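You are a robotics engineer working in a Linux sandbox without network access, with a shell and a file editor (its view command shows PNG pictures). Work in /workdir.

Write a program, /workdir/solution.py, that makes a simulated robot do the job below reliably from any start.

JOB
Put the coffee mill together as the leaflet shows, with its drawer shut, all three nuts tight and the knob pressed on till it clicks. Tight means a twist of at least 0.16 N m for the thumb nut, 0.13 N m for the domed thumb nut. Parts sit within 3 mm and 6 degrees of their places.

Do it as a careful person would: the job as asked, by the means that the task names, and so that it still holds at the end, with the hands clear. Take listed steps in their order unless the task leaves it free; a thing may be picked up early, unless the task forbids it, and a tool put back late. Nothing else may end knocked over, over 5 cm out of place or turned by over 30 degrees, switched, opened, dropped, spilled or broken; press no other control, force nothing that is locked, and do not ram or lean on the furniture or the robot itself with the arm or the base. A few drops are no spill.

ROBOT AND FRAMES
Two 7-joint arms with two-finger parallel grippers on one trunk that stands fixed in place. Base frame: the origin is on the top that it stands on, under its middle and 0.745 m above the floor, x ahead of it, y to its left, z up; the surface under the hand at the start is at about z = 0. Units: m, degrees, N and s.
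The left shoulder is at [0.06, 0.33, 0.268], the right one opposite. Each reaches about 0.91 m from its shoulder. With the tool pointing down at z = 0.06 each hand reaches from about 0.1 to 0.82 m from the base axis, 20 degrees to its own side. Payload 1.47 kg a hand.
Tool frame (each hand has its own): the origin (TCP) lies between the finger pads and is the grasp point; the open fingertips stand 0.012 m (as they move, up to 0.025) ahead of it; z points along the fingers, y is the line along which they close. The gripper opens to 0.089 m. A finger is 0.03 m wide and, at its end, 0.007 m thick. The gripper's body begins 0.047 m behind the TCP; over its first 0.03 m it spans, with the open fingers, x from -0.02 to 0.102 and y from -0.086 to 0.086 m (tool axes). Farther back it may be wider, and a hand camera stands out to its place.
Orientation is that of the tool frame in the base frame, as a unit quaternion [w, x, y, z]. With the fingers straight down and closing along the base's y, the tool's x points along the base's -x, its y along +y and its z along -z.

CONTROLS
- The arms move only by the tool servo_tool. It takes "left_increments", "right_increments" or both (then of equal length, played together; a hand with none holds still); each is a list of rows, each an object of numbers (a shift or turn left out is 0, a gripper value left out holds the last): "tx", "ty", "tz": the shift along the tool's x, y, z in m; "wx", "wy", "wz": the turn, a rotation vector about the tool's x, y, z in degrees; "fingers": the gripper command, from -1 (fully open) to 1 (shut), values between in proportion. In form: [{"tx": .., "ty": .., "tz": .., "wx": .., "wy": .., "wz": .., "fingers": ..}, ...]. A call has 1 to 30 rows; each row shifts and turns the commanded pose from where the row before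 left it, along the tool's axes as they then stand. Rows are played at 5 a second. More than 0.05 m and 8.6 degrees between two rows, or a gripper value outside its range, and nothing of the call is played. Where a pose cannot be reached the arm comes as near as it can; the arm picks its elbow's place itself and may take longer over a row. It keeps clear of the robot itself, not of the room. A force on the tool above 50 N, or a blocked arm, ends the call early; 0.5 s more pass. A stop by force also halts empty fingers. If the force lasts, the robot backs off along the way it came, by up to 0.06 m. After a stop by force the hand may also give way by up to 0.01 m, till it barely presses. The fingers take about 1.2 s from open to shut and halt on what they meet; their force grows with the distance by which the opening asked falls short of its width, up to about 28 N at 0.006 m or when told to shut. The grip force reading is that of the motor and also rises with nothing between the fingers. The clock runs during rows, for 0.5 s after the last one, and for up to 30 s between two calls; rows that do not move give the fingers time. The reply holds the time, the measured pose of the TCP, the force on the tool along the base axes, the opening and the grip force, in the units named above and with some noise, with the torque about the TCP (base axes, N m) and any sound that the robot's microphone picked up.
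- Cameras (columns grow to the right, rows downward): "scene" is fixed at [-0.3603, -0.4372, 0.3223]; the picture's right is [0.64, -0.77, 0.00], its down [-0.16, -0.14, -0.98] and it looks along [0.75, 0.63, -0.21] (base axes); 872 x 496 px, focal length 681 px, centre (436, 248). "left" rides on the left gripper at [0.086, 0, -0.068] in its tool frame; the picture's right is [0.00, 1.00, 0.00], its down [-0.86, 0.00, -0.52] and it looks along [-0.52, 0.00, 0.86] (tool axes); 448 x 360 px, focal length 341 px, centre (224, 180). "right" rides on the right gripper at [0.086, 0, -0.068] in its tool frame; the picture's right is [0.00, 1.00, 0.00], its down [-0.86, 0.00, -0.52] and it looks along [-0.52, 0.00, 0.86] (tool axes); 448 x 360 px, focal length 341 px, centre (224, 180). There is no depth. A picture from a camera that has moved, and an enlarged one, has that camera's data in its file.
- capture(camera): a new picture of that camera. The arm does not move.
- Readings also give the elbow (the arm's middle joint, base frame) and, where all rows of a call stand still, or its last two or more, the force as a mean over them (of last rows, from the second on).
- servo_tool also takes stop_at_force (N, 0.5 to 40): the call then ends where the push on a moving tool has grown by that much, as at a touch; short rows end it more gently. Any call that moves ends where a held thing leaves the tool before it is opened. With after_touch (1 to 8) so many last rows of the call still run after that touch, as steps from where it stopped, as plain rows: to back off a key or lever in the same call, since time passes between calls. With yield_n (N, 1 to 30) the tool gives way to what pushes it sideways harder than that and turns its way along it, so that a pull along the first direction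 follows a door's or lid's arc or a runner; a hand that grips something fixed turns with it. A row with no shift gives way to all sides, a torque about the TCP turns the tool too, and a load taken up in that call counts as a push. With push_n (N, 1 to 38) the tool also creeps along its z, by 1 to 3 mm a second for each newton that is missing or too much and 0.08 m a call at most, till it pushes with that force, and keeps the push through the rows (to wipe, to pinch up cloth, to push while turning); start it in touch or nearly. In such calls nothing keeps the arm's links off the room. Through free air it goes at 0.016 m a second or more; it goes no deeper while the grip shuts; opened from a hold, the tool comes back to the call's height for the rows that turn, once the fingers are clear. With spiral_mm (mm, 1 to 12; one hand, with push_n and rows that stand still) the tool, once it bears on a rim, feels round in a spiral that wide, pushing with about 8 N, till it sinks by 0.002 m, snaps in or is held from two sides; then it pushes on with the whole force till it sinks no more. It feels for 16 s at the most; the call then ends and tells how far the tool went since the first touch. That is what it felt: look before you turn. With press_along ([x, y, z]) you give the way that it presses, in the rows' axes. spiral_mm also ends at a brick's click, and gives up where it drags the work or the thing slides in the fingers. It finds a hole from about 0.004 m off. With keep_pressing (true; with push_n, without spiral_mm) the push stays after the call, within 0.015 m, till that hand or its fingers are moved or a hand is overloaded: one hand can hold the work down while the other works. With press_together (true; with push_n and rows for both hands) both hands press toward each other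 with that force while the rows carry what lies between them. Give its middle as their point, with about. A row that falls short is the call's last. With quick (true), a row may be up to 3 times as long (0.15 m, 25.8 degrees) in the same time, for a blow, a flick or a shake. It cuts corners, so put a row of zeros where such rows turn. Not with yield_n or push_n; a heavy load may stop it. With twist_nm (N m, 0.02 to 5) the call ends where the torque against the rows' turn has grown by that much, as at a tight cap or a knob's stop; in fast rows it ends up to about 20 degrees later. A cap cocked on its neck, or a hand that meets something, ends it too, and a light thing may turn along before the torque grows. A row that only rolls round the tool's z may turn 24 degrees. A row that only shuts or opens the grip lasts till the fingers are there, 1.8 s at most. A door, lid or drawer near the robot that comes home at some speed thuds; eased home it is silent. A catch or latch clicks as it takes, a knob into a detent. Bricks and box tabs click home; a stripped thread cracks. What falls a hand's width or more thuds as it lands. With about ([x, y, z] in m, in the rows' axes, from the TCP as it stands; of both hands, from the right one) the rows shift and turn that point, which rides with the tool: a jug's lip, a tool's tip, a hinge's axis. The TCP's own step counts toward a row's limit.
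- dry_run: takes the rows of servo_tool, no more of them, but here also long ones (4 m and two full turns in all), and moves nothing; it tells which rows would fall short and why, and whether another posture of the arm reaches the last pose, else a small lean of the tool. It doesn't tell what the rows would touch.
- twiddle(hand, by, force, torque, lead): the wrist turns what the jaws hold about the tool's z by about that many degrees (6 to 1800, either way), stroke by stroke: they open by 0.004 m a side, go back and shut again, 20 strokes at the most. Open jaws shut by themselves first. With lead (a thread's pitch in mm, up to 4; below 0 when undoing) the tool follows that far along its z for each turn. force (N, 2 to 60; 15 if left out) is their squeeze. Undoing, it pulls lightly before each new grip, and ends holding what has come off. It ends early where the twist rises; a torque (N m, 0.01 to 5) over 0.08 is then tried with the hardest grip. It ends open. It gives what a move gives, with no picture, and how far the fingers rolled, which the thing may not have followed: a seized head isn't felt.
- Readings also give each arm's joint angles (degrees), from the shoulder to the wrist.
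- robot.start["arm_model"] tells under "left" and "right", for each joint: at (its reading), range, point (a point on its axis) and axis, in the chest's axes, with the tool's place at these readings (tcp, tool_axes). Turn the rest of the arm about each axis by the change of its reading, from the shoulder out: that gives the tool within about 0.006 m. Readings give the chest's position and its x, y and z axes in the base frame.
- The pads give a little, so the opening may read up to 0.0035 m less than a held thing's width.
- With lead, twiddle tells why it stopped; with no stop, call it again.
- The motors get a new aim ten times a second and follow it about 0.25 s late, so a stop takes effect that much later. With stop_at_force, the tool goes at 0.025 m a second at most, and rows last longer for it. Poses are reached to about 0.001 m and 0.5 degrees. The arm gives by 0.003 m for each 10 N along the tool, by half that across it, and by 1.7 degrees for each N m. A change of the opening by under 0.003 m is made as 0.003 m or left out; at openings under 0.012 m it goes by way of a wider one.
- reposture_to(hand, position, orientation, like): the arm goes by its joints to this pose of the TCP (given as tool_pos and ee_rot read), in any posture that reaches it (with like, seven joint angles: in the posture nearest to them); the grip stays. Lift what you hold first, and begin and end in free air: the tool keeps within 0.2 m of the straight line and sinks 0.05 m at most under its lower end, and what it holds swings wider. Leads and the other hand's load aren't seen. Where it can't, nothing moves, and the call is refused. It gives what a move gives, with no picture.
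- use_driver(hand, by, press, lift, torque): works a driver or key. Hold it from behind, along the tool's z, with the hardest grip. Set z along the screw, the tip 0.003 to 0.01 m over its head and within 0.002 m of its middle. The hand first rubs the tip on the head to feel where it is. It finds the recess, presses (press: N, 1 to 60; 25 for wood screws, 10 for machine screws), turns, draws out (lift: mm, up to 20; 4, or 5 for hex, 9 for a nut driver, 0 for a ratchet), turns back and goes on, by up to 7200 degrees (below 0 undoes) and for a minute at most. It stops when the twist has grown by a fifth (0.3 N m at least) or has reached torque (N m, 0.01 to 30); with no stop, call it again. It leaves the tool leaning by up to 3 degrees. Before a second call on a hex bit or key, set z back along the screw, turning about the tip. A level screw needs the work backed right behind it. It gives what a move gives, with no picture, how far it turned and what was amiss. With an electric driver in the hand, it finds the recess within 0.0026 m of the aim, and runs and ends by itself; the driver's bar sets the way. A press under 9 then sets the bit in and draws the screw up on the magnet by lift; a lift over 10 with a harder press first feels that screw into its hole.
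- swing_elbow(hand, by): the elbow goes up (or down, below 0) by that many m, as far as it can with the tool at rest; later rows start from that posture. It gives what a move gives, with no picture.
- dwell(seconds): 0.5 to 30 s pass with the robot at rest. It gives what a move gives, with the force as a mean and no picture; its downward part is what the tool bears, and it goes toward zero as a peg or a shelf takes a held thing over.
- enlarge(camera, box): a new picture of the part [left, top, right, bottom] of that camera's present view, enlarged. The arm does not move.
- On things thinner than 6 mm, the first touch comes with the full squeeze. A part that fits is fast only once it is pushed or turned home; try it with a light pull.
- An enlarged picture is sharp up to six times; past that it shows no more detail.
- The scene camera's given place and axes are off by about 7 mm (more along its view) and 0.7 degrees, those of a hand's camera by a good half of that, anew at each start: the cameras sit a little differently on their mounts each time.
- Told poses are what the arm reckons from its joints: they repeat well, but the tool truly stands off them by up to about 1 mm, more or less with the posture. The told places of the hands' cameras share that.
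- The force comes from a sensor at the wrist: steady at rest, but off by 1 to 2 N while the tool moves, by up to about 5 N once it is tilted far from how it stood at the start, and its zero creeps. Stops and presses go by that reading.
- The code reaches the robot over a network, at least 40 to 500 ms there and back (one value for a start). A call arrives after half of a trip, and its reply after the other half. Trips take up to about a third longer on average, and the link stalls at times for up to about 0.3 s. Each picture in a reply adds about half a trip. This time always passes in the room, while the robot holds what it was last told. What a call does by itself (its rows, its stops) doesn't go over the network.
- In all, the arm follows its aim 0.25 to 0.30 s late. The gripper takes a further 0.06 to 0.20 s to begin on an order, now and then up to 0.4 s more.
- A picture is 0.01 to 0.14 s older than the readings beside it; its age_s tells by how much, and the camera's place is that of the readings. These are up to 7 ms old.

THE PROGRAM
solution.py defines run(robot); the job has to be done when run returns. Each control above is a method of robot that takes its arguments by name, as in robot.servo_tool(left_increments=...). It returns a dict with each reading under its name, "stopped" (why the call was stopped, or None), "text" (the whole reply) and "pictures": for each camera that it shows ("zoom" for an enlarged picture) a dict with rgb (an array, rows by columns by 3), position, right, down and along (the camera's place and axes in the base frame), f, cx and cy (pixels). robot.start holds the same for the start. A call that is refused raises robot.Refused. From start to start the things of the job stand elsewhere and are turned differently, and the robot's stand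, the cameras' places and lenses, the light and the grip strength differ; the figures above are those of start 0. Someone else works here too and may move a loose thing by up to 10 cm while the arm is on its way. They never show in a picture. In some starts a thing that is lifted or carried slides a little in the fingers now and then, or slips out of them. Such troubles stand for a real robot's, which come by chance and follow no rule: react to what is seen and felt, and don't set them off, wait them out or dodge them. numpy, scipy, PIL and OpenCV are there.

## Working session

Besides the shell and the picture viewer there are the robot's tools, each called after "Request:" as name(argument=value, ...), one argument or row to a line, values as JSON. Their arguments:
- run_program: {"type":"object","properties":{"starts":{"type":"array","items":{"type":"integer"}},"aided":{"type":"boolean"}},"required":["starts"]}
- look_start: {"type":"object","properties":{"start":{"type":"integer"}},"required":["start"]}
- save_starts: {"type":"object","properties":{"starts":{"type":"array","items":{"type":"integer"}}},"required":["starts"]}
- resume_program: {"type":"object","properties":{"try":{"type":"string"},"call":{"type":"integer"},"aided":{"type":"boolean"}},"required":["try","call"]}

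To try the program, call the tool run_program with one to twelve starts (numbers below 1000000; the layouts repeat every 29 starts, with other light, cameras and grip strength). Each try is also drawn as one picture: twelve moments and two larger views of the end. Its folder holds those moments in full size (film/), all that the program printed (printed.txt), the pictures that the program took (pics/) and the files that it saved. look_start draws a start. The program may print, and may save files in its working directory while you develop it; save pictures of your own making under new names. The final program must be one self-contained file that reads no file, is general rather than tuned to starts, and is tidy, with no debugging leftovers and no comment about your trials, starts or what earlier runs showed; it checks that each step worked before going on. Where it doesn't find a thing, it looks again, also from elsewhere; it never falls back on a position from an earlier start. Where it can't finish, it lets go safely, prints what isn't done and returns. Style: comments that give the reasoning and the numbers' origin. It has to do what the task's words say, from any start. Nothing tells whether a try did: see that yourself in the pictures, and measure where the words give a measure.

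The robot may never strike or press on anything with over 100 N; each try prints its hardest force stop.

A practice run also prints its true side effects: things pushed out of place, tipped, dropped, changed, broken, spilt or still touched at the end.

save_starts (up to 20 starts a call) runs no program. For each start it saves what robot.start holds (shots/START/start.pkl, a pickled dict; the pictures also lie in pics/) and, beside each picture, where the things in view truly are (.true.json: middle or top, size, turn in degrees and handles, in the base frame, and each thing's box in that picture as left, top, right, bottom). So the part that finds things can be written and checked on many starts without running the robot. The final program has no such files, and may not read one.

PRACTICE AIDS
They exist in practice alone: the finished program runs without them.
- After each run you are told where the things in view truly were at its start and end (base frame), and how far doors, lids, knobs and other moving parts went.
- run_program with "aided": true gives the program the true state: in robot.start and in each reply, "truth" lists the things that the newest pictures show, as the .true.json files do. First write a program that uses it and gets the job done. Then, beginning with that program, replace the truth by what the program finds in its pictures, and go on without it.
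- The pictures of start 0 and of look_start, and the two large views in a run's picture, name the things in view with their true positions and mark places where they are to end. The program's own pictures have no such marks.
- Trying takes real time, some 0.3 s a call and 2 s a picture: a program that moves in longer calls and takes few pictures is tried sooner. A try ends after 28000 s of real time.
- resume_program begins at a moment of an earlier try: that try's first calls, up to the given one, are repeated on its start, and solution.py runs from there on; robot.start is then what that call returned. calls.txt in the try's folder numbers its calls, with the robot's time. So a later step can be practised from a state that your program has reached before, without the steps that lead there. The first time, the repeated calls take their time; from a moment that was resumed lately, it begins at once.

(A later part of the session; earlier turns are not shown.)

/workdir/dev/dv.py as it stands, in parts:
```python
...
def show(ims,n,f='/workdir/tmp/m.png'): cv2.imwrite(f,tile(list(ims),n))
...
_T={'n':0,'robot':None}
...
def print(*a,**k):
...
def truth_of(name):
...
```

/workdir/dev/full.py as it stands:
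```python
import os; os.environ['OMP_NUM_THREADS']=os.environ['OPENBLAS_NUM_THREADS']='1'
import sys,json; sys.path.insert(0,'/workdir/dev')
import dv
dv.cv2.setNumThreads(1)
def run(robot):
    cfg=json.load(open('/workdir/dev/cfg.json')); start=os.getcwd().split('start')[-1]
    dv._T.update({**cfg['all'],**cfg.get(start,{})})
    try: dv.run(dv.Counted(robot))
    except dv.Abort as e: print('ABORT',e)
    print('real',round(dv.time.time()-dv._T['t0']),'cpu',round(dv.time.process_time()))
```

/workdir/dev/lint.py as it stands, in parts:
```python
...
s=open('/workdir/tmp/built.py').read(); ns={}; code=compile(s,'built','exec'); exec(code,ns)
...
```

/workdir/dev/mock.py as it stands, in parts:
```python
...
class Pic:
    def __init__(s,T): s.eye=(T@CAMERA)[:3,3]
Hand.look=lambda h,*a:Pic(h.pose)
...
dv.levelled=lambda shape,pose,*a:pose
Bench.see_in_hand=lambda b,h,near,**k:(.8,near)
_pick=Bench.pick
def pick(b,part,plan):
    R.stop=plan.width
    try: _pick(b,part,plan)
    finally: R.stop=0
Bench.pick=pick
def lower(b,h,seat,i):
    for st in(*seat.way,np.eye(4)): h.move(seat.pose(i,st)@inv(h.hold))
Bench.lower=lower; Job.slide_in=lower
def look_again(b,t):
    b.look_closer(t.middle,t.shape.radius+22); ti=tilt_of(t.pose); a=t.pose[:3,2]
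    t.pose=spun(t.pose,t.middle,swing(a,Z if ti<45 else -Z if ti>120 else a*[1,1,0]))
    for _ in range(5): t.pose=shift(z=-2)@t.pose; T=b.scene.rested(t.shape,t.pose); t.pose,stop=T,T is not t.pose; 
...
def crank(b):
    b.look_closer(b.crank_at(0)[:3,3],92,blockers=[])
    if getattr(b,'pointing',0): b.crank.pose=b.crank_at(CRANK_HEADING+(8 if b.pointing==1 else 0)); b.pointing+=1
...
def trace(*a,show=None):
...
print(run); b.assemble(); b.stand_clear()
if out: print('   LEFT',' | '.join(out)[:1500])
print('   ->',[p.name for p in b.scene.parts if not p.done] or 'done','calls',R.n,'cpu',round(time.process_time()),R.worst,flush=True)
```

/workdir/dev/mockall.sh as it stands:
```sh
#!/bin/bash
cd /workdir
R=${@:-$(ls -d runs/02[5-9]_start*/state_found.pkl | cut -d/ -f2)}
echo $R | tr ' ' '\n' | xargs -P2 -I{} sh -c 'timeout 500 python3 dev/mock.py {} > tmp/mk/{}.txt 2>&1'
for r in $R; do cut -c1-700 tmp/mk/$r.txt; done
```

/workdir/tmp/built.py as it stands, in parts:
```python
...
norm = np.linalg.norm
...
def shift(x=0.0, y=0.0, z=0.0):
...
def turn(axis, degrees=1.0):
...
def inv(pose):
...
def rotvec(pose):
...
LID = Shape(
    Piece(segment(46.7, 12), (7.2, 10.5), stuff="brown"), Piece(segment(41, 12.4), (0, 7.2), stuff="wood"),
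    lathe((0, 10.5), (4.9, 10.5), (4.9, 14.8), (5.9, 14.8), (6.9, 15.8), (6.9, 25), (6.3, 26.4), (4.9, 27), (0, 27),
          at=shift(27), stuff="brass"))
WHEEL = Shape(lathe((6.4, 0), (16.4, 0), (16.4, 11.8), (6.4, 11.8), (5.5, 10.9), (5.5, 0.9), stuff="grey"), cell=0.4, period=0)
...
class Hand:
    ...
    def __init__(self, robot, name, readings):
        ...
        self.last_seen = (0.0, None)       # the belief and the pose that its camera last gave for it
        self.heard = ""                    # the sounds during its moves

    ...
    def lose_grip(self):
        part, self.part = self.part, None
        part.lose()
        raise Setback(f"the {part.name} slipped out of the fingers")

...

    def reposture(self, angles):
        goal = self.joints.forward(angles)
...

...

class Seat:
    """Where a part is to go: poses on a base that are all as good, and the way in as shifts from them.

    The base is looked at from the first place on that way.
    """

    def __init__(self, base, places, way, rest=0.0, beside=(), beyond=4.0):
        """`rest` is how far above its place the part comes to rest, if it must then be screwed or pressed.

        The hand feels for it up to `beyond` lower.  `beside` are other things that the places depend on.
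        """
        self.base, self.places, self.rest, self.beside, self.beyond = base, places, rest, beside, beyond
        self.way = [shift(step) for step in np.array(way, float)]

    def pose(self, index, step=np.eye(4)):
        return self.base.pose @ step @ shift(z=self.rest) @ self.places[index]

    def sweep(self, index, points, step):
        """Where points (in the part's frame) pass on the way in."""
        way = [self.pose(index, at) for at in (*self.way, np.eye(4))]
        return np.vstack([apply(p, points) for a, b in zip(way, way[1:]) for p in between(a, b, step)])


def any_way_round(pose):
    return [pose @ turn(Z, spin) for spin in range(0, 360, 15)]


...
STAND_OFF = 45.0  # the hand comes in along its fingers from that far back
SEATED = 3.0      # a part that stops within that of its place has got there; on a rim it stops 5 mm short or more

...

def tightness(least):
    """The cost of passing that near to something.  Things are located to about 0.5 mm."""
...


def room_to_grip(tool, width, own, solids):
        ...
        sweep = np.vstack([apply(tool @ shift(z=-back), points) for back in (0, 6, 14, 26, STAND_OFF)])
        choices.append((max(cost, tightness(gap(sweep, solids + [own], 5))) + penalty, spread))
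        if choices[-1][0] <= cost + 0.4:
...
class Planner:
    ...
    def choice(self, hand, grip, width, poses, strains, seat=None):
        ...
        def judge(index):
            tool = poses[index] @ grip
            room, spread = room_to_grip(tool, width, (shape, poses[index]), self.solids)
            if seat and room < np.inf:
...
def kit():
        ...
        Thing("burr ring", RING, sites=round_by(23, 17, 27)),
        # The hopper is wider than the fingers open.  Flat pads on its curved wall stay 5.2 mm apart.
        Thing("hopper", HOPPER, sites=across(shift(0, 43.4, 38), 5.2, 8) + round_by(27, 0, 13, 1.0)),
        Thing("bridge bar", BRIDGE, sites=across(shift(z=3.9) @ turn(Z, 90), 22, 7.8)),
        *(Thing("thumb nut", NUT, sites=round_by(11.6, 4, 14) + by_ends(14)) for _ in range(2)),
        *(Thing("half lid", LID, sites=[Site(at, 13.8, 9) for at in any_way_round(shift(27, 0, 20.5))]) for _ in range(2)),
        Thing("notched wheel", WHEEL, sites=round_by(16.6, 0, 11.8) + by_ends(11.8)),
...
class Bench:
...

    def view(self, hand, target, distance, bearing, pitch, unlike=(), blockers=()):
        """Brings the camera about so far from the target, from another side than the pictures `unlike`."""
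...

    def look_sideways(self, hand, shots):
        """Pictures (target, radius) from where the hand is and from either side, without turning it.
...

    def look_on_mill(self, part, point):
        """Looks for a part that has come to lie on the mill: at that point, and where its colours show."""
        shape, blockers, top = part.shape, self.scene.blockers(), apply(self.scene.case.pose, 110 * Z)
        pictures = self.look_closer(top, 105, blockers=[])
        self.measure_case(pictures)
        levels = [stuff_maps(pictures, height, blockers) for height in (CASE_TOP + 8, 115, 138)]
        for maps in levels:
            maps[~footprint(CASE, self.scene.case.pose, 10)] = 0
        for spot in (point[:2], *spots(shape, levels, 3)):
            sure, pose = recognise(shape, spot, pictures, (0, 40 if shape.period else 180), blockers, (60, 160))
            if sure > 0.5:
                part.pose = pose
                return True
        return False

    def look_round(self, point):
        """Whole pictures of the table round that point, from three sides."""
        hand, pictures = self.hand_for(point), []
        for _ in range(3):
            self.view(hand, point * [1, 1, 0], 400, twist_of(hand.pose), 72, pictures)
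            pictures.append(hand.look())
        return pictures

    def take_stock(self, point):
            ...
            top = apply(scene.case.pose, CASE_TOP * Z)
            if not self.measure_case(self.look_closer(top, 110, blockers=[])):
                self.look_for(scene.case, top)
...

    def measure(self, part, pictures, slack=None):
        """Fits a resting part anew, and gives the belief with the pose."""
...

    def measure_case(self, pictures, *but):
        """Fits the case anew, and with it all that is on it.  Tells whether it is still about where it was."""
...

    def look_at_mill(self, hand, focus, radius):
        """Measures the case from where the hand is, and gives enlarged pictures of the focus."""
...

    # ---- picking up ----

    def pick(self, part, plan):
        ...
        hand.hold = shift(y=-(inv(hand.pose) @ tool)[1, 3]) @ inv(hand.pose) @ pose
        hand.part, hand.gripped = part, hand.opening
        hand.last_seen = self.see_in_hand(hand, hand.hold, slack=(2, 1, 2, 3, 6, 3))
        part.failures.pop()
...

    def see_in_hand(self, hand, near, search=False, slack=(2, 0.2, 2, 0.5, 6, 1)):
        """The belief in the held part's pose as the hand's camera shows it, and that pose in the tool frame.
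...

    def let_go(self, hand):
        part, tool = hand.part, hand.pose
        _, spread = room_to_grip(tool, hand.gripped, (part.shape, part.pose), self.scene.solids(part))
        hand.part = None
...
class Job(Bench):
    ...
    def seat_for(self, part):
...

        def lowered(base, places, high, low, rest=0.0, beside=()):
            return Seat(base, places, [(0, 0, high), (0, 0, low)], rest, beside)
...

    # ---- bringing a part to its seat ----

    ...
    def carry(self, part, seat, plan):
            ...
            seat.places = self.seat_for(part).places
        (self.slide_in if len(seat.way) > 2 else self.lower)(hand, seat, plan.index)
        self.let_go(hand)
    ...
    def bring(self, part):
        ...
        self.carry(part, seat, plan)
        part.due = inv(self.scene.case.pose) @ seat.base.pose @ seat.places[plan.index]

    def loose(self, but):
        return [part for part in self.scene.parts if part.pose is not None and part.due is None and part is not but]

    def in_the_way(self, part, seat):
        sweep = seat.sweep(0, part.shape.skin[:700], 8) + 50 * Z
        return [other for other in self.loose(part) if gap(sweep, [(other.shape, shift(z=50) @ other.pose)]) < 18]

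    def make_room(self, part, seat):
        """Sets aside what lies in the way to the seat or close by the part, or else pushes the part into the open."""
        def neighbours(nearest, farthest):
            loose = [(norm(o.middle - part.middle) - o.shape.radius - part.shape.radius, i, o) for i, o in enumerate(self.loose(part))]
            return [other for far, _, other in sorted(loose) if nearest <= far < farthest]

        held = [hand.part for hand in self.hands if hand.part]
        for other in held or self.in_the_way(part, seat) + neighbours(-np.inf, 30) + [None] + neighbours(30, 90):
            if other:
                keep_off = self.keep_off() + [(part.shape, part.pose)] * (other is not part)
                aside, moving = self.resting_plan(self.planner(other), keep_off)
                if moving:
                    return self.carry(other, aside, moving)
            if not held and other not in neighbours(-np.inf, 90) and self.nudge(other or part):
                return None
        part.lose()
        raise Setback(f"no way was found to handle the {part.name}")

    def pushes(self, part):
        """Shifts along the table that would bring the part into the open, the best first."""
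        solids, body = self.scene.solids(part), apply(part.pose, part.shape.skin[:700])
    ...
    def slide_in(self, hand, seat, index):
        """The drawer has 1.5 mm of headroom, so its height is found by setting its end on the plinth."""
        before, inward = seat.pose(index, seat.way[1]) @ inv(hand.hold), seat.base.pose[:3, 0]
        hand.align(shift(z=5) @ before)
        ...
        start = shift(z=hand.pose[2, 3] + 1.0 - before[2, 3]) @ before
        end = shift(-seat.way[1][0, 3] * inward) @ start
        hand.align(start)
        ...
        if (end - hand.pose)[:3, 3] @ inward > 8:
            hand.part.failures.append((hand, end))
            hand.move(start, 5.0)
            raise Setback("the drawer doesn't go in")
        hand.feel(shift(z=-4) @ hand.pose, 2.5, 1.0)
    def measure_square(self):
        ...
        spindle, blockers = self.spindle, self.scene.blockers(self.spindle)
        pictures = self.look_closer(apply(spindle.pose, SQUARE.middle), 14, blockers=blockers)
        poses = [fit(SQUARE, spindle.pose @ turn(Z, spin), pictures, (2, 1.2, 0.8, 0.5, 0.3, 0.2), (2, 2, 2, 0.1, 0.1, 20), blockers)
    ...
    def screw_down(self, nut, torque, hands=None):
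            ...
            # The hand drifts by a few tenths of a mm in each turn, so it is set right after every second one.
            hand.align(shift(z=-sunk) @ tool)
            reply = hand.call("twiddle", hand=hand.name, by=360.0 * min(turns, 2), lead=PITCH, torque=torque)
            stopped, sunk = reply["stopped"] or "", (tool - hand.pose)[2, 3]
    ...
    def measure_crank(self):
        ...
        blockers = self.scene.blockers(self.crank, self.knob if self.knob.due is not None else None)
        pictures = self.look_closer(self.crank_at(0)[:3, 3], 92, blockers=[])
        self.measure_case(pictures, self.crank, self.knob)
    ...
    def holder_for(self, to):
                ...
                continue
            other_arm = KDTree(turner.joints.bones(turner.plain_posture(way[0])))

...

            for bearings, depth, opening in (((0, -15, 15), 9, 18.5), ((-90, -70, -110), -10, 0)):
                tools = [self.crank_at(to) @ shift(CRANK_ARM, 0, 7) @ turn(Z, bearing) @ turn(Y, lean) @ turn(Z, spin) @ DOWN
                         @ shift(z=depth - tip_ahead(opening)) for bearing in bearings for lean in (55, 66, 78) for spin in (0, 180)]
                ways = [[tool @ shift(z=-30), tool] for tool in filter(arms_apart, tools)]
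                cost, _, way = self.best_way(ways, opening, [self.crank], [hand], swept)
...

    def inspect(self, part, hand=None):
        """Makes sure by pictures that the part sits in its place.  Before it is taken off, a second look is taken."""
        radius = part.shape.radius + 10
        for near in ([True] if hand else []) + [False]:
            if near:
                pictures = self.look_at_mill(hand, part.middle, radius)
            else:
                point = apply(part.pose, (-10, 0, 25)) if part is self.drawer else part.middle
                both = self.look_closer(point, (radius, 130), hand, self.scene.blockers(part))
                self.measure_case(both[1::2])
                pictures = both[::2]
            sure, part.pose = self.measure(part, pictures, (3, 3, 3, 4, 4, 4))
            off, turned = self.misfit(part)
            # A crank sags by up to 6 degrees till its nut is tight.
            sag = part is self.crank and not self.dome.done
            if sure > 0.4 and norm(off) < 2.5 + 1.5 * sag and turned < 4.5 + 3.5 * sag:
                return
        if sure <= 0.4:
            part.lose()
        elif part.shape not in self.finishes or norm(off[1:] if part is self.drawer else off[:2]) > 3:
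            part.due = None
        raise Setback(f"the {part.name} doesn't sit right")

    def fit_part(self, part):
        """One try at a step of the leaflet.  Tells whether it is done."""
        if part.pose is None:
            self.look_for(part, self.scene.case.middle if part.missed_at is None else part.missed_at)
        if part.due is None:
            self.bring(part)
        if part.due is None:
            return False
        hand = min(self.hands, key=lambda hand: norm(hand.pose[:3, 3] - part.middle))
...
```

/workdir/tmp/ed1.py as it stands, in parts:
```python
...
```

```bash
cd /workdir; cp -r src tmp/src_ctx10a; cat > tmp/e.py <<'E'
import sys; sys.path.insert(0,'tmp')
from ed1 import *
B,D,F,G,H=('src/%s.py'%n for n in ('b_parts','d_hand','f_grip','g_work','h_job'))
sub(B,'''Piece(segment(46.7, 12), (7.2, 10.5), stuff="brown"), Piece(segment(41, 12.4), (0, 7.2), stuff="wood"),''',
 '''Piece(segment(46.7, 11.9), (7.2, 10.5), stuff="brown"), Piece(segment(41.6, 12.6), (0, 7.2), stuff="wood"),''')
sub(B,'at=shift(27), stuff="brass"))','at=shift(26.7), stuff="brass"))')
sub(F,'any_way_round(shift(27, 0, 20.5))','any_way_round(shift(26.7, 0, 20.5))')
sub(F,'''Flat pads on its curved wall stay 5.2 mm apart.
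        Thing("hopper", HOPPER, sites=across(shift(0, 43.4, 38), 5.2, 8)''','''Flat pads on its curved wall stay 5.6 mm apart.
        Thing("hopper", HOPPER, sites=across(shift(0, 43, 38), 5.6, 8)''')

# ---- hand
sub(D,'''        self.heard = ""  ''','''        self.doubt = False                 # whether only the other hand's camera can tell how it is held
        self.heard = ""  ''')
sub(D,'''    def reposture(self, angles):''','''    def keeps_from(self, tool, bones):
        """Whether the arm, with its tool at that pose, leaves room for another whose middle line is given."""
        angles = self.plain_posture(tool) if self.strain(tool) < np.inf else None
        return angles is not None and KDTree(bones).query(self.joints.bones(angles))[0].min() > 155

    def reposture(self, angles):''')

# ---- seats
between(F,'class Seat:','def any_way_round','''class Seat:
    """Where a part is to go: poses on a base that are all as good, and the way in as shifts from them."""

    def __init__(self, base, places, way, rim=0.0, rest=0.0, beyond=4.0, lean=np.eye(4), beside=()):
        """`rest` is how far above its place the part comes to rest, if it must then be screwed or pressed.

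        The hand feels for that up to `beyond` lower.  A part that misses its hole stops `rim` higher.
        On the way, the part is turned by `lean`.  `beside` are other things that the places depend on.
        """
        self.base, self.places, self.way = base, places, [shift(step) for step in np.array(way, float)]
        self.rim, self.rest, self.beyond, self.lean, self.beside = rim, rest, beyond, lean, beside

    def pose(self, index, step=None):
        """The part's pose at that step of the way, or at its end."""
        end = shift(z=self.rest) @ self.places[index]
        return self.base.pose @ (end if step is None else step @ end @ self.lean)

    def sweep(self, index, points, step):
        """Where points (in the part's frame) pass on the way in."""
        way = [self.pose(index, at) for at in (*self.way, None)]
        return np.vstack([apply(p, points) for a, b in zip(way, way[1:]) for p in between(a, b, step)])


''')
between(F,'SEATED = 3.0','def tightness','''

def feeling_round(shape, widely):
    """The shifts and turns with which a part that bears on a rim is tried.

    With play and chamfers, each try covers about 1 mm round it.  A long part is also turned by as much at its ends.
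    """
    for radius, bearings in ((1.2, (0, 180, 90, 270)), (2.2, (45, 225, 135, 315, 0, 180, 90, 270)))[:1 + widely]:
        for bearing in bearings:
            yield radius * turn(Z, bearing)[:3, 0], 0.0
        for sign in (1, -1) if shape.period else ():
            yield np.zeros(3), sign * np.degrees(radius / shape.radius)


''')
sub(F,'gap(sweep, solids + [own], 5)','gap(sweep, solids + own, 5)')
sub(F,'''            room, spread = room_to_grip(tool, width, (shape, poses[index]), self.solids)''',
'''            # A part that is held already can be let go, however near it has slid to the fingers.
            own = [] if hand.part is self.part and len(self.offers) == 1 else [(shape, poses[index])]
            room, spread = room_to_grip(tool, width, own, self.solids)''')

# ---- looking
between(G,'    def view(self','    def look_sideways','''    def view(self, hand, target, distance, bearing, pitch, unlike=(), blockers=(), watching=False):
        """Brings the camera about so far from the target, from another side than the pictures `unlike`.

        The other hand goes out of the way first, unless what it holds is to be watched.
        """
        other, options = self.other(hand), []
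        around = target + 12.0 * np.array([X, -X, Y, -Y, Z])
        if watching:
            around = apply(other.part.pose, other.part.shape.skin[:30])
        else:
            self.park(other)
        for farther, round_by, steeper in itertools.product((0, 50, -40), range(-180, 180, 20), (0, -14, 14)):
            tool = camera_pose(target, distance + farther, bearing + round_by, pitch + steeper)
            eye = (tool @ CAMERA)[:3, 3]
            cost = 0.6 * hand.strain(tool) + (steeper / 20) ** 2 + (farther / 70) ** 2
            cost += (round_by / (200 if watching else 70)) ** 2
            cost += sum((max(0, 38 - angle(eye - target, p.eye - target)) / 9) ** 2 for p in unlike)
            options.append((cost, tool, eye))
        options = [option for option in sorted(options, key=lambda o: o[0])[:80] if option[0] < np.inf]

        def hidden(eye):
            behind = [shape.hides(apply(inv(at), around), apply(inv(at), eye)) for shape, at in blockers]
            return 8 * np.any(behind, axis=0).mean()

        tries, other_arm = 0, other.joints.bones(other.read("joint angles"))
        for _, tool, _ in sorted(options, key=lambda o: o[0] + hidden(o[2])):
            if tries < 8 and gap(apply(tool, hand.points()), self.round_about(hand), 30) > 25:
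                try:
                    if hand.keeps_from(tool, other_arm):
                        return self.travel(hand, tool)
                except Setback:
                    tries += 1
        raise Setback(f"the {hand.name} hand finds no place to look from")

    def look_twice(self, hand, shots, blockers, watching=False):
        """For each shot (target, radius), enlarged pictures from two sides.

        A part in the other hand is seen from low down, where that hand hides least of it.
        """
        (point, radius), views = shots[0], []
        for _ in range(2):
            self.view(hand, point, max(250, 2.6 * radius), twist_of(hand.pose), 35 if watching else 59,
                      [pictures[0] for pictures in views], blockers, watching)
            views.append([hand.look(*shot) for shot in shots])
        return [list(series) for series in zip(*views)]

    def look_closer(self, point, radius, blockers=None):
        blockers = self.scene.blockers() if blockers is None else blockers
        return self.look_twice(self.hand_for(point), [(point, radius)], blockers)[0]

''')
between(G,'    def look_on_mill','    def look_round','''    def look_on_mill(self, part, point):
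        """Looks for a part that has come to lie on the mill: at that point, and where its colours show."""
        shape, tilts = part.shape, (0, 40 if part.shape.period else 180)
        pictures = self.look_closer(apply(self.scene.case.pose, 110 * Z), 105, [])
        self.measure_case(pictures)
        blockers = self.scene.blockers()
        levels = [stuff_maps(pictures, height, blockers) for height in (CASE_TOP + 8, 115, 138)]
        for maps in levels:
            maps[~footprint(CASE, self.scene.case.pose, 10)] = 0
        for spot in (None, *spots(shape, levels, 3)):
            if spot is not None:
                point = apply(guesses(shape, spot, pictures, tilts, blockers, heights=(60, 160))[0], shape.middle)
            heights = point[2] - shape.radius - 12, point[2] + 12
            close = self.look_closer(point, shape.radius + 18)
            sure, pose = recognise(shape, point[:2], close, tilts, blockers, heights)
            trace("on mill", part.name, point, round(sure, 2), show=(close, [(shape, pose)]))
            if sure > 0.5:
                part.pose = pose
                return True
        return False

''')
sub(G,'if not self.measure_case(self.look_closer(top, 110, blockers=[])):','if not self.measure_case(self.look_closer(top, 110, [])):')
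between(G,'    def measure(self','    def measure_case','''    def measure(self, part, pictures, slack=None, start=None):
        """Fits a part anew, from its known pose or from `start`, and gives the belief with the pose."""
        shape, blockers, start = part.shape, self.scene.blockers(part), part.pose if start is None else start
        pose = fit(shape, start, pictures, (4, 3, 2, 1.5, 1.2, 0.8, 0.6), slack, blockers)
        pose = levelled(shape, pose, pictures, blockers)
        sure = agreement(shape, pose, pictures, blockers)
        if not shape.period:
            # Any turn of a round part on its axis is an accident of the fit.
            pose[:3, :3] = (turn(swing(part.pose[:3, 2], pose[:3, 2])) @ part.pose)[:3, :3]
        return sure, pose

''')
between(G,'    def look_at_mill','    # ---- picking up','''    def find_case_again(self):
        self.look_for(self.scene.case, apply(self.scene.case.pose, CASE_TOP * Z))
        raise Setback("the case has moved")

    def look_at_mill(self, hand, focus, radius):
        """Measures the case from where the empty hand is, and gives enlarged pictures of the focus."""
        shots = [(focus, radius), (apply(self.scene.case.pose, CASE_TOP * Z), 110)]
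        close, wide = self.look_sideways(hand, shots)
        if not self.measure_case(wide) and not self.measure_case(self.look_closer(*shots[1], [])):
            self.find_case_again()
        return close

''')
sub(G,'''        hand.part, hand.gripped = part, hand.opening
''','''        hand.part, hand.gripped, hand.doubt = part, hand.opening, False
''')
between(G,'    def see_in_hand','    def let_go','''    def see_in_hand(self, hand, near, slack=(2, 0.2, 2, 0.5, 6, 1)):
        """The belief in the held part's pose as the hand's camera shows it, and that pose in the tool frame.

        Between flat pads a part mostly slides in their plane, and swings round the line across them.
        """
        shape = hand.part.shape
        picture = hand.look(apply(hand.pose @ near, shape.middle), shape.radius + 10)
        tool = picture.tool
        picture.blockers = fingers(tool, hand.opening) + self.scene.blockers(hand.part)
        pose = fit(shape, tool @ near, [picture], (2.5, 1.5, 1, 0.6, 0.4, 0.3), slack, (), tool[:3, :3])
        sure = agreement(shape, pose, [picture])
        trace("in hand", round(sure, 2), apply(inv(tool) @ pose, shape.middle) - apply(near, shape.middle), rotvec(inv(tool) @ pose @ inv(near)), show=([picture], [(shape, pose)]))
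        return sure, inv(tool) @ pose

    def has_slid(self, hand):
        """Whether the held part looks otherwise than before.  One picture places it to about 0.7 mm and 1.5 degrees."""
        sure_before, before = hand.last_seen
        sure, seen = self.see_in_hand(hand, before)
        centre = shift(hand.part.shape.middle)
        far, turned = apart(seen @ centre, before @ centre)
        return sure < 0.85 * sure_before or far > 1.5 or turned > 3.5

    def watch(self, hand, shots):
        """Measures with the other hand's camera how the part is held, and gives that camera's pictures of the shots.

        What is left of that camera's error is then the same for the part and for its seat.
        """
        part, shape, tool = hand.part, hand.part.shape, hand.pose
        blockers = self.scene.blockers(part)
        series = self.look_twice(self.other(hand), [(part.middle, shape.radius + 25), *shots], blockers + hand.solids(), True)
        self.park(self.other(hand))
        for picture in sum(series, []):
            picture.blockers += hand.solids()
        pads, found = apply(tool, (tip_ahead(hand.opening) - 8) * Z), []
        shifts = lattice(2, (-30, 30), (0, 0), (-10, 30)) @ tool[:3, :3].T
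        for swung, rolled in itertools.product(range(-40, 41, 8), (0, -8, 8) if shape.period else (0,)):
            pose = spun(part.pose, pads, tool[:3, :3] @ (0, swung, rolled))
            merit = scan(shape, pose, shifts, series[0], 1.8, blockers)
            found.append((merit.max(), shift(shifts[merit.argmax()]) @ pose))
        starts = [part.pose] + [pose for _, pose in sorted(found, key=lambda f: -f[0])[:4]]
        sure, pose = max((self.measure(part, series[0], (3, 3, 3, 6, 6, 6), start) for start in starts), key=lambda f: f[0])
        trace("watched", round(sure, 2), (apply(pose, shape.middle) - part.middle) @ tool[:3, :3], rotvec(inv(tool) @ pose @ inv(part.pose) @ tool), show=(series[0], [(shape, pose)]))
        if sure < 0.45:
            raise Setback(f"the {part.name} wasn't made out in the fingers")
        part.pose, hand.hold = pose, inv(tool) @ pose
        hand.last_seen = self.see_in_hand(hand, hand.hold, slack=(2, 1, 2, 3, 6, 3))
        return series[1:]

    # ---- putting down ----

    def hover(self, hand, seat, index):
        """Brings the held part over its seat, and measures both.

        It comes in so high that a part which has slid down in the fingers still clears the mill.
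        """
        def go(step):
            self.travel(hand, seat.pose(index, step) @ inv(hand.hold))

        scene, part = self.scene, hand.part
        go(seat.way[0])
        if seat.base not in scene.mill:
            return
        shots = [(seat.pose(index)[:3, 3], part.shape.radius + 12), (apply(scene.case.pose, CASE_TOP * Z), 110)]
        hand.doubt = hand.doubt or self.has_slid(hand)
        if not hand.doubt:
            go(seat.way[1])
            close, wide = self.look_sideways(hand, shots)
            hand.doubt = not self.measure_case(wide, part)  # a large part may hide the case
        if hand.doubt:
            close, wide = self.watch(hand, shots)
            if not self.measure_case(wide, part):
                self.find_case_again()
        self.measure_seat(seat, close, part)
        if hand.doubt and not self.planner(part).plan(seat, indices=[index]):
            raise Setback(f"the {part.name} has slid too far in the fingers")
        go(seat.way[1])

    def measure_seat(self, seat, pictures, part):
        """What is beside the base rests on it, which settles its height; from one side, height and depth look alike."""
        moved = np.zeros(3)
        for thing in (seat.base, *seat.beside):
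            slack = (1, 1, 1 if thing is seat.base else 0.05, 0.01, 0.01, 2 if thing.shape in (CRANK, BRIDGE) else 0.01)
            blockers = self.scene.blockers(thing, part)
            pose = fit(thing.shape, shift(moved) @ thing.pose, pictures, (2.5, 1.5, 1, 0.6, 0.4), slack, blockers)
            moved = (pose - thing.pose)[:3, 3]
            trace("base", thing.name, round(agreement(thing.shape, pose, pictures, blockers), 2), moved, rotvec(pose @ inv(thing.pose))[2], (inv(self.scene.case.pose) @ pose)[:3, 3], show=(pictures, [(thing.shape, pose)]))
            if thing is self.scene.case:
                self.scene.move_mill(pose)
            thing.pose = pose

    def lower(self, hand, seat, index):
        """Lowers the held part on to its seat by feel.  If it stops on the rim, it is tried round about."""
        def tool(step):
            return aside @ seat.pose(index, step) @ inv(hand.hold)

        def short():
            return (hand.pose - tool(np.eye(4)))[2, 3]

        def give_up(why):
            hand.doubt = True
            hand.move(raised(hand.pose, tool(seat.way[-2])[2, 3]), 8.0)
            raise Setback(f"the {part.name} {why}")

        part, aside, on_mill = hand.part, np.eye(4), seat.base in self.scene.mill
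        hand.align(tool(seat.way[-2]))
        met = hand.feel(tool(seat.way[-1]), 4.0, 5.0)
        if on_mill and not hand.doubt and self.has_slid(hand):
            give_up("has slid in the fingers")
        if not met:
            hand.align(tool(seat.way[-1]))
            if on_mill:
                hand.last_seen = self.see_in_hand(hand, hand.last_seen[1])
            met = hand.feel(tool(shift(z=-seat.beyond)), 4.0, 3.0)
        trace("fed", met, (hand.pose - tool(np.eye(4)))[:3, 3])
        if not on_mill:
            return
        for by, round_by in feeling_round(part.shape, hand.doubt):
            if short() < 0.6 * seat.rim:
                break
            hand.move(shift(z=2.5) @ hand.pose)
            if self.has_slid(hand):
                break
            aside = shift(by) @ spun(np.eye(4), apply(seat.pose(index), part.shape.middle), round_by * Z)
            hand.align(tool(shift(z=short())))
            hand.feel(tool(shift(z=-seat.beyond)), 4.0, 2.0)
            trace("felt round", by, round_by, (hand.pose - tool(np.eye(4)))[:3, 3], hand.read("wrist_force"))
        if short() > 0.6 * seat.rim:
            part.failures.append((hand, tool(None)))
            give_up("doesn't go on")
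        # It is in.  What is left is to level it, or to get it past a tight spot.
        far, turned = apart(hand.pose, tool(None))
        if turned > 4 or short() > 2:
            hand.feel(shift(z=-1) @ tool(None), 6.0, 1.0)
            trace("home", (hand.pose - tool(None))[:3, 3], apart(hand.pose, tool(None))[1], hand.read("wrist_force"))

''')
sub(G,'''        far, turned = apart(hand.pose, tool(None))
        if turned > 4 or short() > 2:''','''        if apart(hand.pose, tool(None))[1] > 4 or short() > 2:''')
sub(G,'room_to_grip(tool, hand.gripped, (part.shape, part.pose), self.scene.solids(part))','room_to_grip(tool, hand.gripped, [], self.scene.solids(part))')

# ---- job
between(H,'        def lowered(base','    # ---- bringing','''        def lowered(base, places, high, low, rim, **more):
            return Seat(base, places, [(0, 0, high + 25), (0, 0, high), (0, 0, low)], rim, **more)

        if shape is DRAWER:
            # It is let go a third of the way in, where the slot holds it and the hand is still clear of the case.
            way = [(-40, 0, 40), (-40, 0, 20), (-40, 0, 1.2), (0, 0, 1.2)]
            return Seat(case, [shift(-CASE_HALF - 61.5, 0, PLINTH_TOP)], way)
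        if shape is SPINDLE:
            return lowered(case, any_way_round(shift(z=52.6)), 45, 17, 13.7)
        if shape is RING:
            return lowered(case, any_way_round(shift(z=66.3)), 108, 28, 13.7)
        if shape is HOPPER:
            return lowered(case, any_way_round(shift(z=CASE_TOP)), 95, 18, 14.3)
        if shape is BRIDGE:
            # It follows the hopper as far as its holes allow, which leaves both lids the same room.
            over = shift(np.clip(self.in_mill(self.hopper)[0, 3], -0.5, 0.5), 0, 122)
            return lowered(case, [over @ turn(Z, spin) for spin in (0, 180)], 55, 23, 20)
        if shape is NUT:
            posts = [y for y in (-POST_Y, POST_Y) if not any(y * due[1, 3] > 0 for due in taken)]
            return lowered(case, [place for y in posts for place in any_way_round(shift(0, y, 130))], 38, 10, 6, rest=6.0)
        if shape is LID:
            # It has about 0.8 mm of play toward the bridge and as much in the hopper's rim, so it goes midway.
            # Tipped by 10 degrees, round side first, it has 1.3 mm more on the side of the rim.
            sides = [spin for spin in (0, 180) if not any(turn(Z, spin)[0, 0] * due[0, 0] > 0 for due in taken)]
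            bridge = self.in_mill(self.bridge)
            midway = self.squared(self.hopper) @ shift((bridge - self.in_mill(self.hopper))[0, 3] / 2, 0, 34.8)
            places = [midway @ turn(Z, wrap(heading(bridge[:, 0]), 180) + spin) for spin in sides]
            lean = shift(0.7) @ spun(np.eye(4), (43, 0, 7.2), 10 * Y)
            return lowered(self.hopper, places, 42, 13, 6.5, beyond=0.0, lean=lean, beside=[self.bridge])
        if shape is WHEEL:
            return lowered(self.spindle, any_way_round(shift(z=77.4)), 50, 38, 12.4)
        if shape is CRANK:
            # A loose crank sags, unless it lies along the bridge, where a thumb nut bears it.
            to = min((CRANK_HEADING, -CRANK_HEADING), key=lambda to: self.holder_for(to)[0] + 4 * (to != CRANK_HEADING))
            return lowered(self.spindle, [inv(self.spindle.pose) @ self.crank_at(to)], 38, 26, 11.7)
        if shape is DOME:
            return lowered(self.spindle, any_way_round(shift(z=101.2)), 28, 10, 5, rest=5.8)
        return lowered(self.crank, any_way_round(shift(CRANK_ARM, 0, 11)), 36, 15, 10.5, rest=1.5)

''')
sub(H,'(self.slide_in if len(seat.way) > 2 else self.lower)','(self.slide_in if part is self.drawer and seat.base in self.scene.mill else self.lower)')
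sub(H,'''seat.base.pose @ seat.places[plan.index]
''','''seat.base.pose @ seat.places[plan.index]
        if part in (self.hopper, self.bridge):
            self.centre(part, plan.hand)

    def centre(self, part, hand):
        """The nuts will clamp the hopper and the bridge, and a lid has under 2 mm of play between the two.

        So if either is off, the fingers that have just let it go come back and shut a little aside.
        """
        tool, opening = hand.pose @ shift(z=STAND_OFF), hand.opening
        for _ in range(3):
            pictures = self.look_at_mill(hand, apply(self.hopper.pose, 42 * Z), 75)
            for thing in dict.fromkeys((self.hopper, part)):
                sure, pose = self.measure(thing, pictures, (2, 2, 1, 0.01, 0.01, 2))
                if sure < 0.5:
                    return
                thing.pose = pose
            off = self.in_mill(part)[0, 3] - (part is self.bridge) * self.in_mill(self.hopper)[0, 3]
            trace("centring", part.name, round(sure, 2), off, self.in_mill(part)[:3, 3], self.in_mill(self.hopper)[:3, 3], show=(pictures, [(part.shape, part.pose)]))
            if abs(off) < 0.45:
                return
            tool = shift(-off * self.scene.case.pose[:3, 0]) @ tool
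            hand.move(tool @ shift(z=-STAND_OFF))
            hand.feel(tool, 5.0, 5.0)
            hand.align(tool, 0.2)
            hand.open_to(0)
            hand.open_to(opening)
            hand.move(tool @ shift(z=-STAND_OFF), step=12.0)
''')
sub(H,'''        part.lose()
        raise Setback(f"no way was found''','''        if not held:
            part.lose()
        raise Setback(f"no way was found''')
sub(H,'''        before, inward = seat.pose(index, seat.way[1]) @ inv(hand.hold), seat.base.pose[:3, 0]''','''        before, inward = seat.pose(index, seat.way[2]) @ inv(hand.hold), seat.base.pose[:3, 0]''')
sub(H,'end = shift(-seat.way[1][0, 3] * inward) @ start','end = shift(-seat.way[2][0, 3] * inward) @ start')
sub(H,'''            hand.part.failures.append((hand, end))
''','''            hand.part.failures.append((hand, end))
            hand.doubt = True
''')
sub(H,'14, blockers=blockers)','14, blockers)')
sub(H,'92, blockers=[])','92, [])')
sub(H,'''            hand.align(shift(z=-sunk) @ tool)
''','''            hand.align(shift(z=-sunk) @ tool @ turn(Z, rotvec(inv(tool) @ hand.pose)[2]))
''')
between(H,'            other_arm = KDTree','            for bearings, depth','''            other_arm = turner.joints.bones(turner.plain_posture(way[0]))
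''')
sub(H,'for tool in filter(arms_apart, tools)]','for tool in tools if hand.keeps_from(tool, other_arm)]')
between(H,'    def inspect(self','    def fit_part','''    def inspect(self, part, hand=None):
        """Makes sure by pictures that the part sits in its place.  Before it is taken off, a second look is taken."""
        scene, shape = self.scene, part.shape
        for near in ([True] if hand else []) + [False]:
            point = apply(part.pose, (-10, 0, 25)) if part is self.drawer and not near else part.middle
            if near:
                pictures = self.look_at_mill(hand, point, shape.radius + 10)
            else:
                shots = [(point, shape.radius + 14), (point, 130)]
                pictures, wide = self.look_twice(hand or self.hand_for(point), shots, scene.blockers(part))
                self.measure_case(wide)
            due = scene.case.pose @ part.due
            found = [self.measure(part, pictures, (3, 3, 3, 4, 4, 4), start) for start in (part.pose, due)]
            if not near and max(sure for sure, _ in found) < scene.SURE and part is not self.drawer:
                heights = lowest(shape, due) + np.array([-4, 24])  # it may hang askew on a rim
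                found.append(recognise(shape, point[:2], pictures, (0, 30), scene.blockers(part), heights))
            sure, pose = max(found, key=lambda f: f[0])
            part.pose = pose if sure > 0.4 else part.pose
            off, turned = self.misfit(part)
            trace("inspect", part.name, [round(f[0], 2) for f in found], off, round(turned, 1), truth_of(part.name), show=(pictures, [(shape, pose)]))
            # A crank sags by up to 6 degrees till its nut is tight.
            sag = part is self.crank and not self.dome.done
            if sure > 0.4 and norm(off) < 2.5 + 1.5 * sag and turned < 4.5 + 3.5 * sag:
                return
        if sure <= 0.4:
            part.lose()
        elif shape not in self.finishes or norm(off[1:] if part is self.drawer else off[:2]) > 3:
            part.due = None
        raise Setback(f"the {part.name} doesn't sit right")

''')
E
python3 tmp/e.py && python3 dev/lint.py; grep -n "look_closer(" src/*.py | cut -c1-150
```

```text
2567 lines
src/e_find.py:294:                    sure, pose = recognise(shape, spot, look_closer(point, shape.radius + 14), ways, blockers)
src/g_work.py:134:    def look_closer(self, point, radius, blockers=None):
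src/g_work.py:206:        pictures = self.look_closer(apply(self.scene.case.pose, 110 * Z), 105, [])
src/g_work.py:216:            close = self.look_closer(point, shape.radius + 18)
src/g_work.py:237:            if not self.measure_case(self.look_closer(top, 110, [])):
src/g_work.py:293:        if not self.measure_case(wide) and not self.measure_case(self.look_closer(*shots[1], [])):
src/g_work.py:534:        pictures, blockers = self.look_closer(middle, shape.radius + 22), scene.blockers()
src/h_job.py:241:        pictures = self.look_closer(apply(spindle.pose, SQUARE.middle), 14, blockers)
src/h_job.py:366:        pictures = self.look_closer(self.crank_at(0)[:3, 3], 92, [])
```

```bash
cd /workdir; python3 dev/lint.py; diff -q src tmp/src_ctx10a; grep -n "def watch\|def hover\|def lower\|def centre\|def inspect\|def look_twice\|def measure_seat" src/*.py; ls runs | tail -3
```

```text
2567 lines
Files src/b_parts.py and tmp/src_ctx10a/b_parts.py differ
Files src/d_hand.py and tmp/src_ctx10a/d_hand.py differ
Files src/f_grip.py and tmp/src_ctx10a/f_grip.py differ
Files src/g_work.py and tmp/src_ctx10a/g_work.py differ
Files src/h_job.py and tmp/src_ctx10a/h_job.py differ
src/g_work.py:122:    def look_twice(self, hand, shots, blockers, watching=False):
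src/g_work.py:359:    def watch(self, hand, shots):
src/g_work.py:387:    def hover(self, hand, seat, index):
src/g_work.py:414:    def measure_seat(self, seat, pictures, part):
src/g_work.py:427:    def lower(self, hand, seat, index):
src/h_job.py:34:        def lowered(base, places, high, low, rim, **more):
src/h_job.py:122:    def centre(self, part, hand):
src/h_job.py:474:    def inspect(self, part, hand=None):
030_start31
030_start32
030_start38
```

```bash
cd /workdir
cat > tmp/e.py <<'E'
import sys; sys.path.insert(0,'tmp')
from ed1 import *
M='dev/mock.py'
sub(M,'''    def __init__(s,T): s.eye=(T@CAMERA)[:3,3]''','''    def __init__(s,T): s.eye=(T@CAMERA)[:3,3]; s.blockers=[]''')
sub(M,'''Bench.see_in_hand=lambda b,h,near,**k:(.8,near)''','''Bench.see_in_hand=lambda b,h,near,**k:(.8,near)
dv.scan=lambda shape,pose,shifts,*a,**k:-norm(shifts,axis=1)-1000*(apart(pose,R.b.scene.parts[[p.shape for p in R.b.scene.parts].index(shape)].pose)[1]>99)
if os.environ.get('DOUBT'):
    Bench.has_slid=lambda b,h:True
    _lt=Bench.look_twice
    def lt(b,hand,shots,blockers,watching=False):
        r=_lt(b,hand,shots,blockers,watching)
        if watching:
            p=b.other(hand).part; P=apply(p.pose,p.shape.skin[:60])
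            vis=[round(1-np.any([s.hides(apply(inv(at),P),apply(inv(at),q.eye)) for s,at in blockers],axis=0).mean(),1) for q in r[0]]
            R.vis=getattr(R,'vis',[])+[f"{p.name.split()[-1]} {vis[0]}/{vis[1]} {angle(r[0][0].eye-p.middle,r[0][1].eye-p.middle):.0f}"]
        return r
    Bench.look_twice=lt''')
sub(M,'''for st in(*seat.way,np.eye(4)): h.move''','''for st in(*seat.way[-3 if h.part.shape is DRAWER else -2:],None): h.move''')
sub(M,"92,blockers=[])","92,[])")
sub(M,"if out: print('   LEFT'","if hasattr(R,'vis'): print('   vis',', '.join(R.vis))\nif out: print('   LEFT'")
E
python3 tmp/e.py; DOUBT=1 FH=400 dev/mockall.sh 030_start29 030_start31 030_start32 027_start6
```

```text
030_start29
   [8s] to seat drawer 2.1 tilt 15 | plan drawer left 2.1 tilt 15 grip [25.  0. 43.]
   [6s] setting down [178. 578.  15.] 90.0 None | plan spindle left 2.4 tilt 1 | to seat spindle 3.2 tilt 60 | plan spindle left 3.2 tilt 30
   [4s] to seat domed nut 2.1 tilt 0 | plan domed nut left 2.1 tilt 0 | holding 2.1 right 18.5
   vis drawer 0.8/0.8 38, spindle 0.9/0.8 38, ring 0.8/0.7 70, hopper 1.0/1.0 33, bar 0.9/0.7 37, nut 0.9/0.8 33, nut 0.8/0.9 33, lid 0.9/0.8 37, lid 1.0/0.8 48, wheel 0.7/0.1 38, crank 0.9/0.8 42, nut 0.9/0.7 22, knob 0.9/0.6 42
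   -> done calls 512 cpu 71 {'room': (90, 'left', 'start'), 'arms': (152, 'left', 'half lid')}
030_start31
   [6s] to seat drawer 1.6 tilt 30 | plan drawer left 1.6 tilt 30 grip [32.  0. 33.]
   [12s] setting down [ 294. -323.   20.] 105.0 None | plan thumb nut right 8.7 tilt 37 | to seat thumb nut 3.7 tilt 30 | plan thumb nut left 3.7 tilt 60
   [24s] setting down [ 285. -196.   28.] 105.0 None | plan domed nut right 3.0 tilt 27 | to seat domed nut 4.5 tilt 30 | plan domed nut left 4.5 tilt 60 | Trying again, as the right hand finds no place to look from. | to seat domed nut 0.7 tilt 30 | holding 2.1 right 18.5
   vis drawer 1.0/0.8 38, spindle 0.8/0.9 32, ring 1.0/0.6 78, hopper 1.0/1.0 33, bar 0.6/1.0 38, nut 0.6/0.1 33, nut 0.6/0.7 48, lid 0.9/0.8 54, lid 0.9/1.0 33, wheel 0.7/0.9 22, crank 0.8/1.0 54, nut 1.0/0.8 33, knob 1.0/0.7 38
   -> done calls 534 cpu 95 {'room': (65, 'left', 'thumb nut'), 'arms': (144, 'right', 'thumb nut')}
030_start32
   [6s] to seat drawer 1.5 tilt 30 | plan drawer left 1.5 tilt 29 grip [33.  0. 32.]
   [9s] to seat domed nut 2.1 tilt 0 | plan domed nut right 2.1 tilt 0 | holding 2.1 right 18.5
   vis drawer 1.0/0.8 38, spindle 0.9/0.7 54, ring 1.0/0.7 86, hopper 1.0/1.0 33, bar 0.6/1.0 38, nut 0.7/0.9 38, nut 1.0/0.4 38, lid 1.0/0.9 54, lid 1.0/0.9 48, wheel 0.5/0.4 64, crank 0.8/1.0 54, nut 0.8/0.1 38, knob 1.0/0.9 33
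   -> done calls 500 cpu 80 {'room': (90, 'right', 'start'), 'arms': (155, 'left', 'thumb nut')}
027_start6
   [6s] to seat drawer 1.1 tilt 15 | plan drawer left 1.1 tilt 15 grip [28.  0. 30.]
   [8s] nudge knob [-19.  72.   0.] 0.4 20.0 | to seat knob 3.5 tilt 45 | plan knob right 3.5 tilt 45
   vis drawer 0.9/0.8 32, spindle 0.7/0.6 48, ring 0.9/0.6 37, hopper 1.0/1.0 33, bar 0.7/0.7 38, nut 0.7/1.0 22, nut 0.5/1.0 38, lid 0.7/0.7 37, lid 0.5/0.6 38, wheel 0.7/1.0 38, crank 0.8/0.6 38, nut 0.7/0.9 38, knob 1.0/0.8 45
   -> done calls 497 cpu 80 {'room': (90, 'right', 'start'), 'arms': (155, 'right', 'drawer')}
```

```bash
cd /workdir; cat > tmp/e.py <<'E'
import sys; sys.path.insert(0,'tmp')
from ed1 import *
G='src/g_work.py'
between(G,'        other, options = self.other(hand), []','        def hidden(eye)','''        other, options = self.other(hand), []
        if watching:
            around, bearings, pitches = apply(other.part.pose, other.part.shape.skin[:30]), 36, (0, -14, 14, 26)
        else:
            around, bearings, pitches = target + 12.0 * np.array([X, -X, Y, -Y, Z]), 18, (0, -14, 14)
            self.park(other)
        for farther, round_by, steeper in itertools.product((0, 50, -40), range(-180, 180, 360 // bearings), pitches):
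            tool = camera_pose(target, distance + farther, bearing + round_by, pitch + steeper)
            eye = (tool @ CAMERA)[:3, 3]
            cost = 0.6 * hand.strain(tool) + (steeper / 20) ** 2 + (farther / 70) ** 2
            cost += (round_by / (200 if watching else 70)) ** 2
            cost += sum((max(0, 38 - angle(eye - target, p.eye - target)) / 9) ** 2 for p in unlike)
            options.append((cost, tool, eye))
        options = [option for option in sorted(options, key=lambda o: o[0])[:5 * bearings] if option[0] < np.inf]

''')
sub(G,'return 8 * np.any(behind, axis=0).mean()','return 12 * np.any(behind, axis=0).mean() ** 1.5')
sub('dev/full.py','''    try: dv.run''','''    if dv._T.get('doubt'):
        hs=dv.Bench.has_slid; dv.Bench.has_slid=lambda b,h:hs(b,h) or not h.doubt
    try: dv.run''')
E
python3 tmp/e.py; DOUBT=1 FH=400 dev/mockall.sh 030_start29 030_start31 028_start27 027_start12 | grep -v "^   \["; echo '{"all":{"limit":5600,"inrow":5,"most":16},"36":{"doubt":true}}' > dev/cfg.json; cp dev/full.py solution.py
```

```text
030_start29
   vis drawer 0.8/0.8 46, spindle 0.9/0.8 38, ring 0.9/0.8 86, hopper 1.0/1.0 33, bar 0.8/0.7 30, nut 0.9/0.8 33, nut 0.8/0.9 33, lid 0.7/0.8 30, lid 1.0/0.8 48, wheel 0.7/0.2 30, crank 0.9/0.8 45, nut 0.8/0.8 38, knob 1.0/0.7 60
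   -> done calls 514 cpu 82 {'room': (90, 'left', 'start'), 'arms': (152, 'left', 'half lid')}
030_start31
   vis drawer 1.0/0.8 32, spindle 0.8/0.7 46, ring 1.0/0.7 86, hopper 1.0/1.0 41, bar 0.6/1.0 38, nut 0.6/0.1 40, nut 0.7/1.0 38, lid 0.9/1.0 46, lid 0.9/1.0 40, wheel 0.7/0.2 30, crank 0.8/1.0 54, nut 1.0/0.8 33, knob 1.0/0.9 38
   -> done calls 535 cpu 109 {'room': (65, 'left', 'thumb nut'), 'arms': (152, 'right', 'thumb nut')}
028_start27
   vis drawer 0.7/0.7 38, spindle 0.9/0.8 54, ring 1.0/0.7 81, hopper 1.0/1.0 40, bar 0.7/0.6 46, nut 0.7/0.0 38, nut 0.6/0.1 41, lid 0.9/0.8 46, lid 0.9/0.9 56, wheel 0.8/0.4 30, crank 0.8/0.7 84, nut 0.5/0.0 38, knob 1.0/0.9 33
   -> done calls 525 cpu 85 {'room': (84, 'left', 'half lid'), 'arms': (156, 'right', 'spindle')}
027_start12
   STUCK drawer nudge drawer [38. 65.  0.] inf None | nudge drawer [53. 53.  0.] inf None | nudge drawer [19. 72.  0.] 1.5 40.0 | nudge drawer [53. 53.  0.] 1.0 40.0 | to seat drawer 2.2 tilt 15 | plan drawer left 2.2 tilt 15 grip [33.  0. 37.] | Trying again, as the left hand has no free way. | to seat drawer 3.8 tilt 15 | Trying again, as the left hand has no free way. | to seat drawer 5.8 tilt 15 | Trying again, as the left hand has no free way. | to seat drawer 7.8 tilt 15 | Trying again, as the left hand has no free way.
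```

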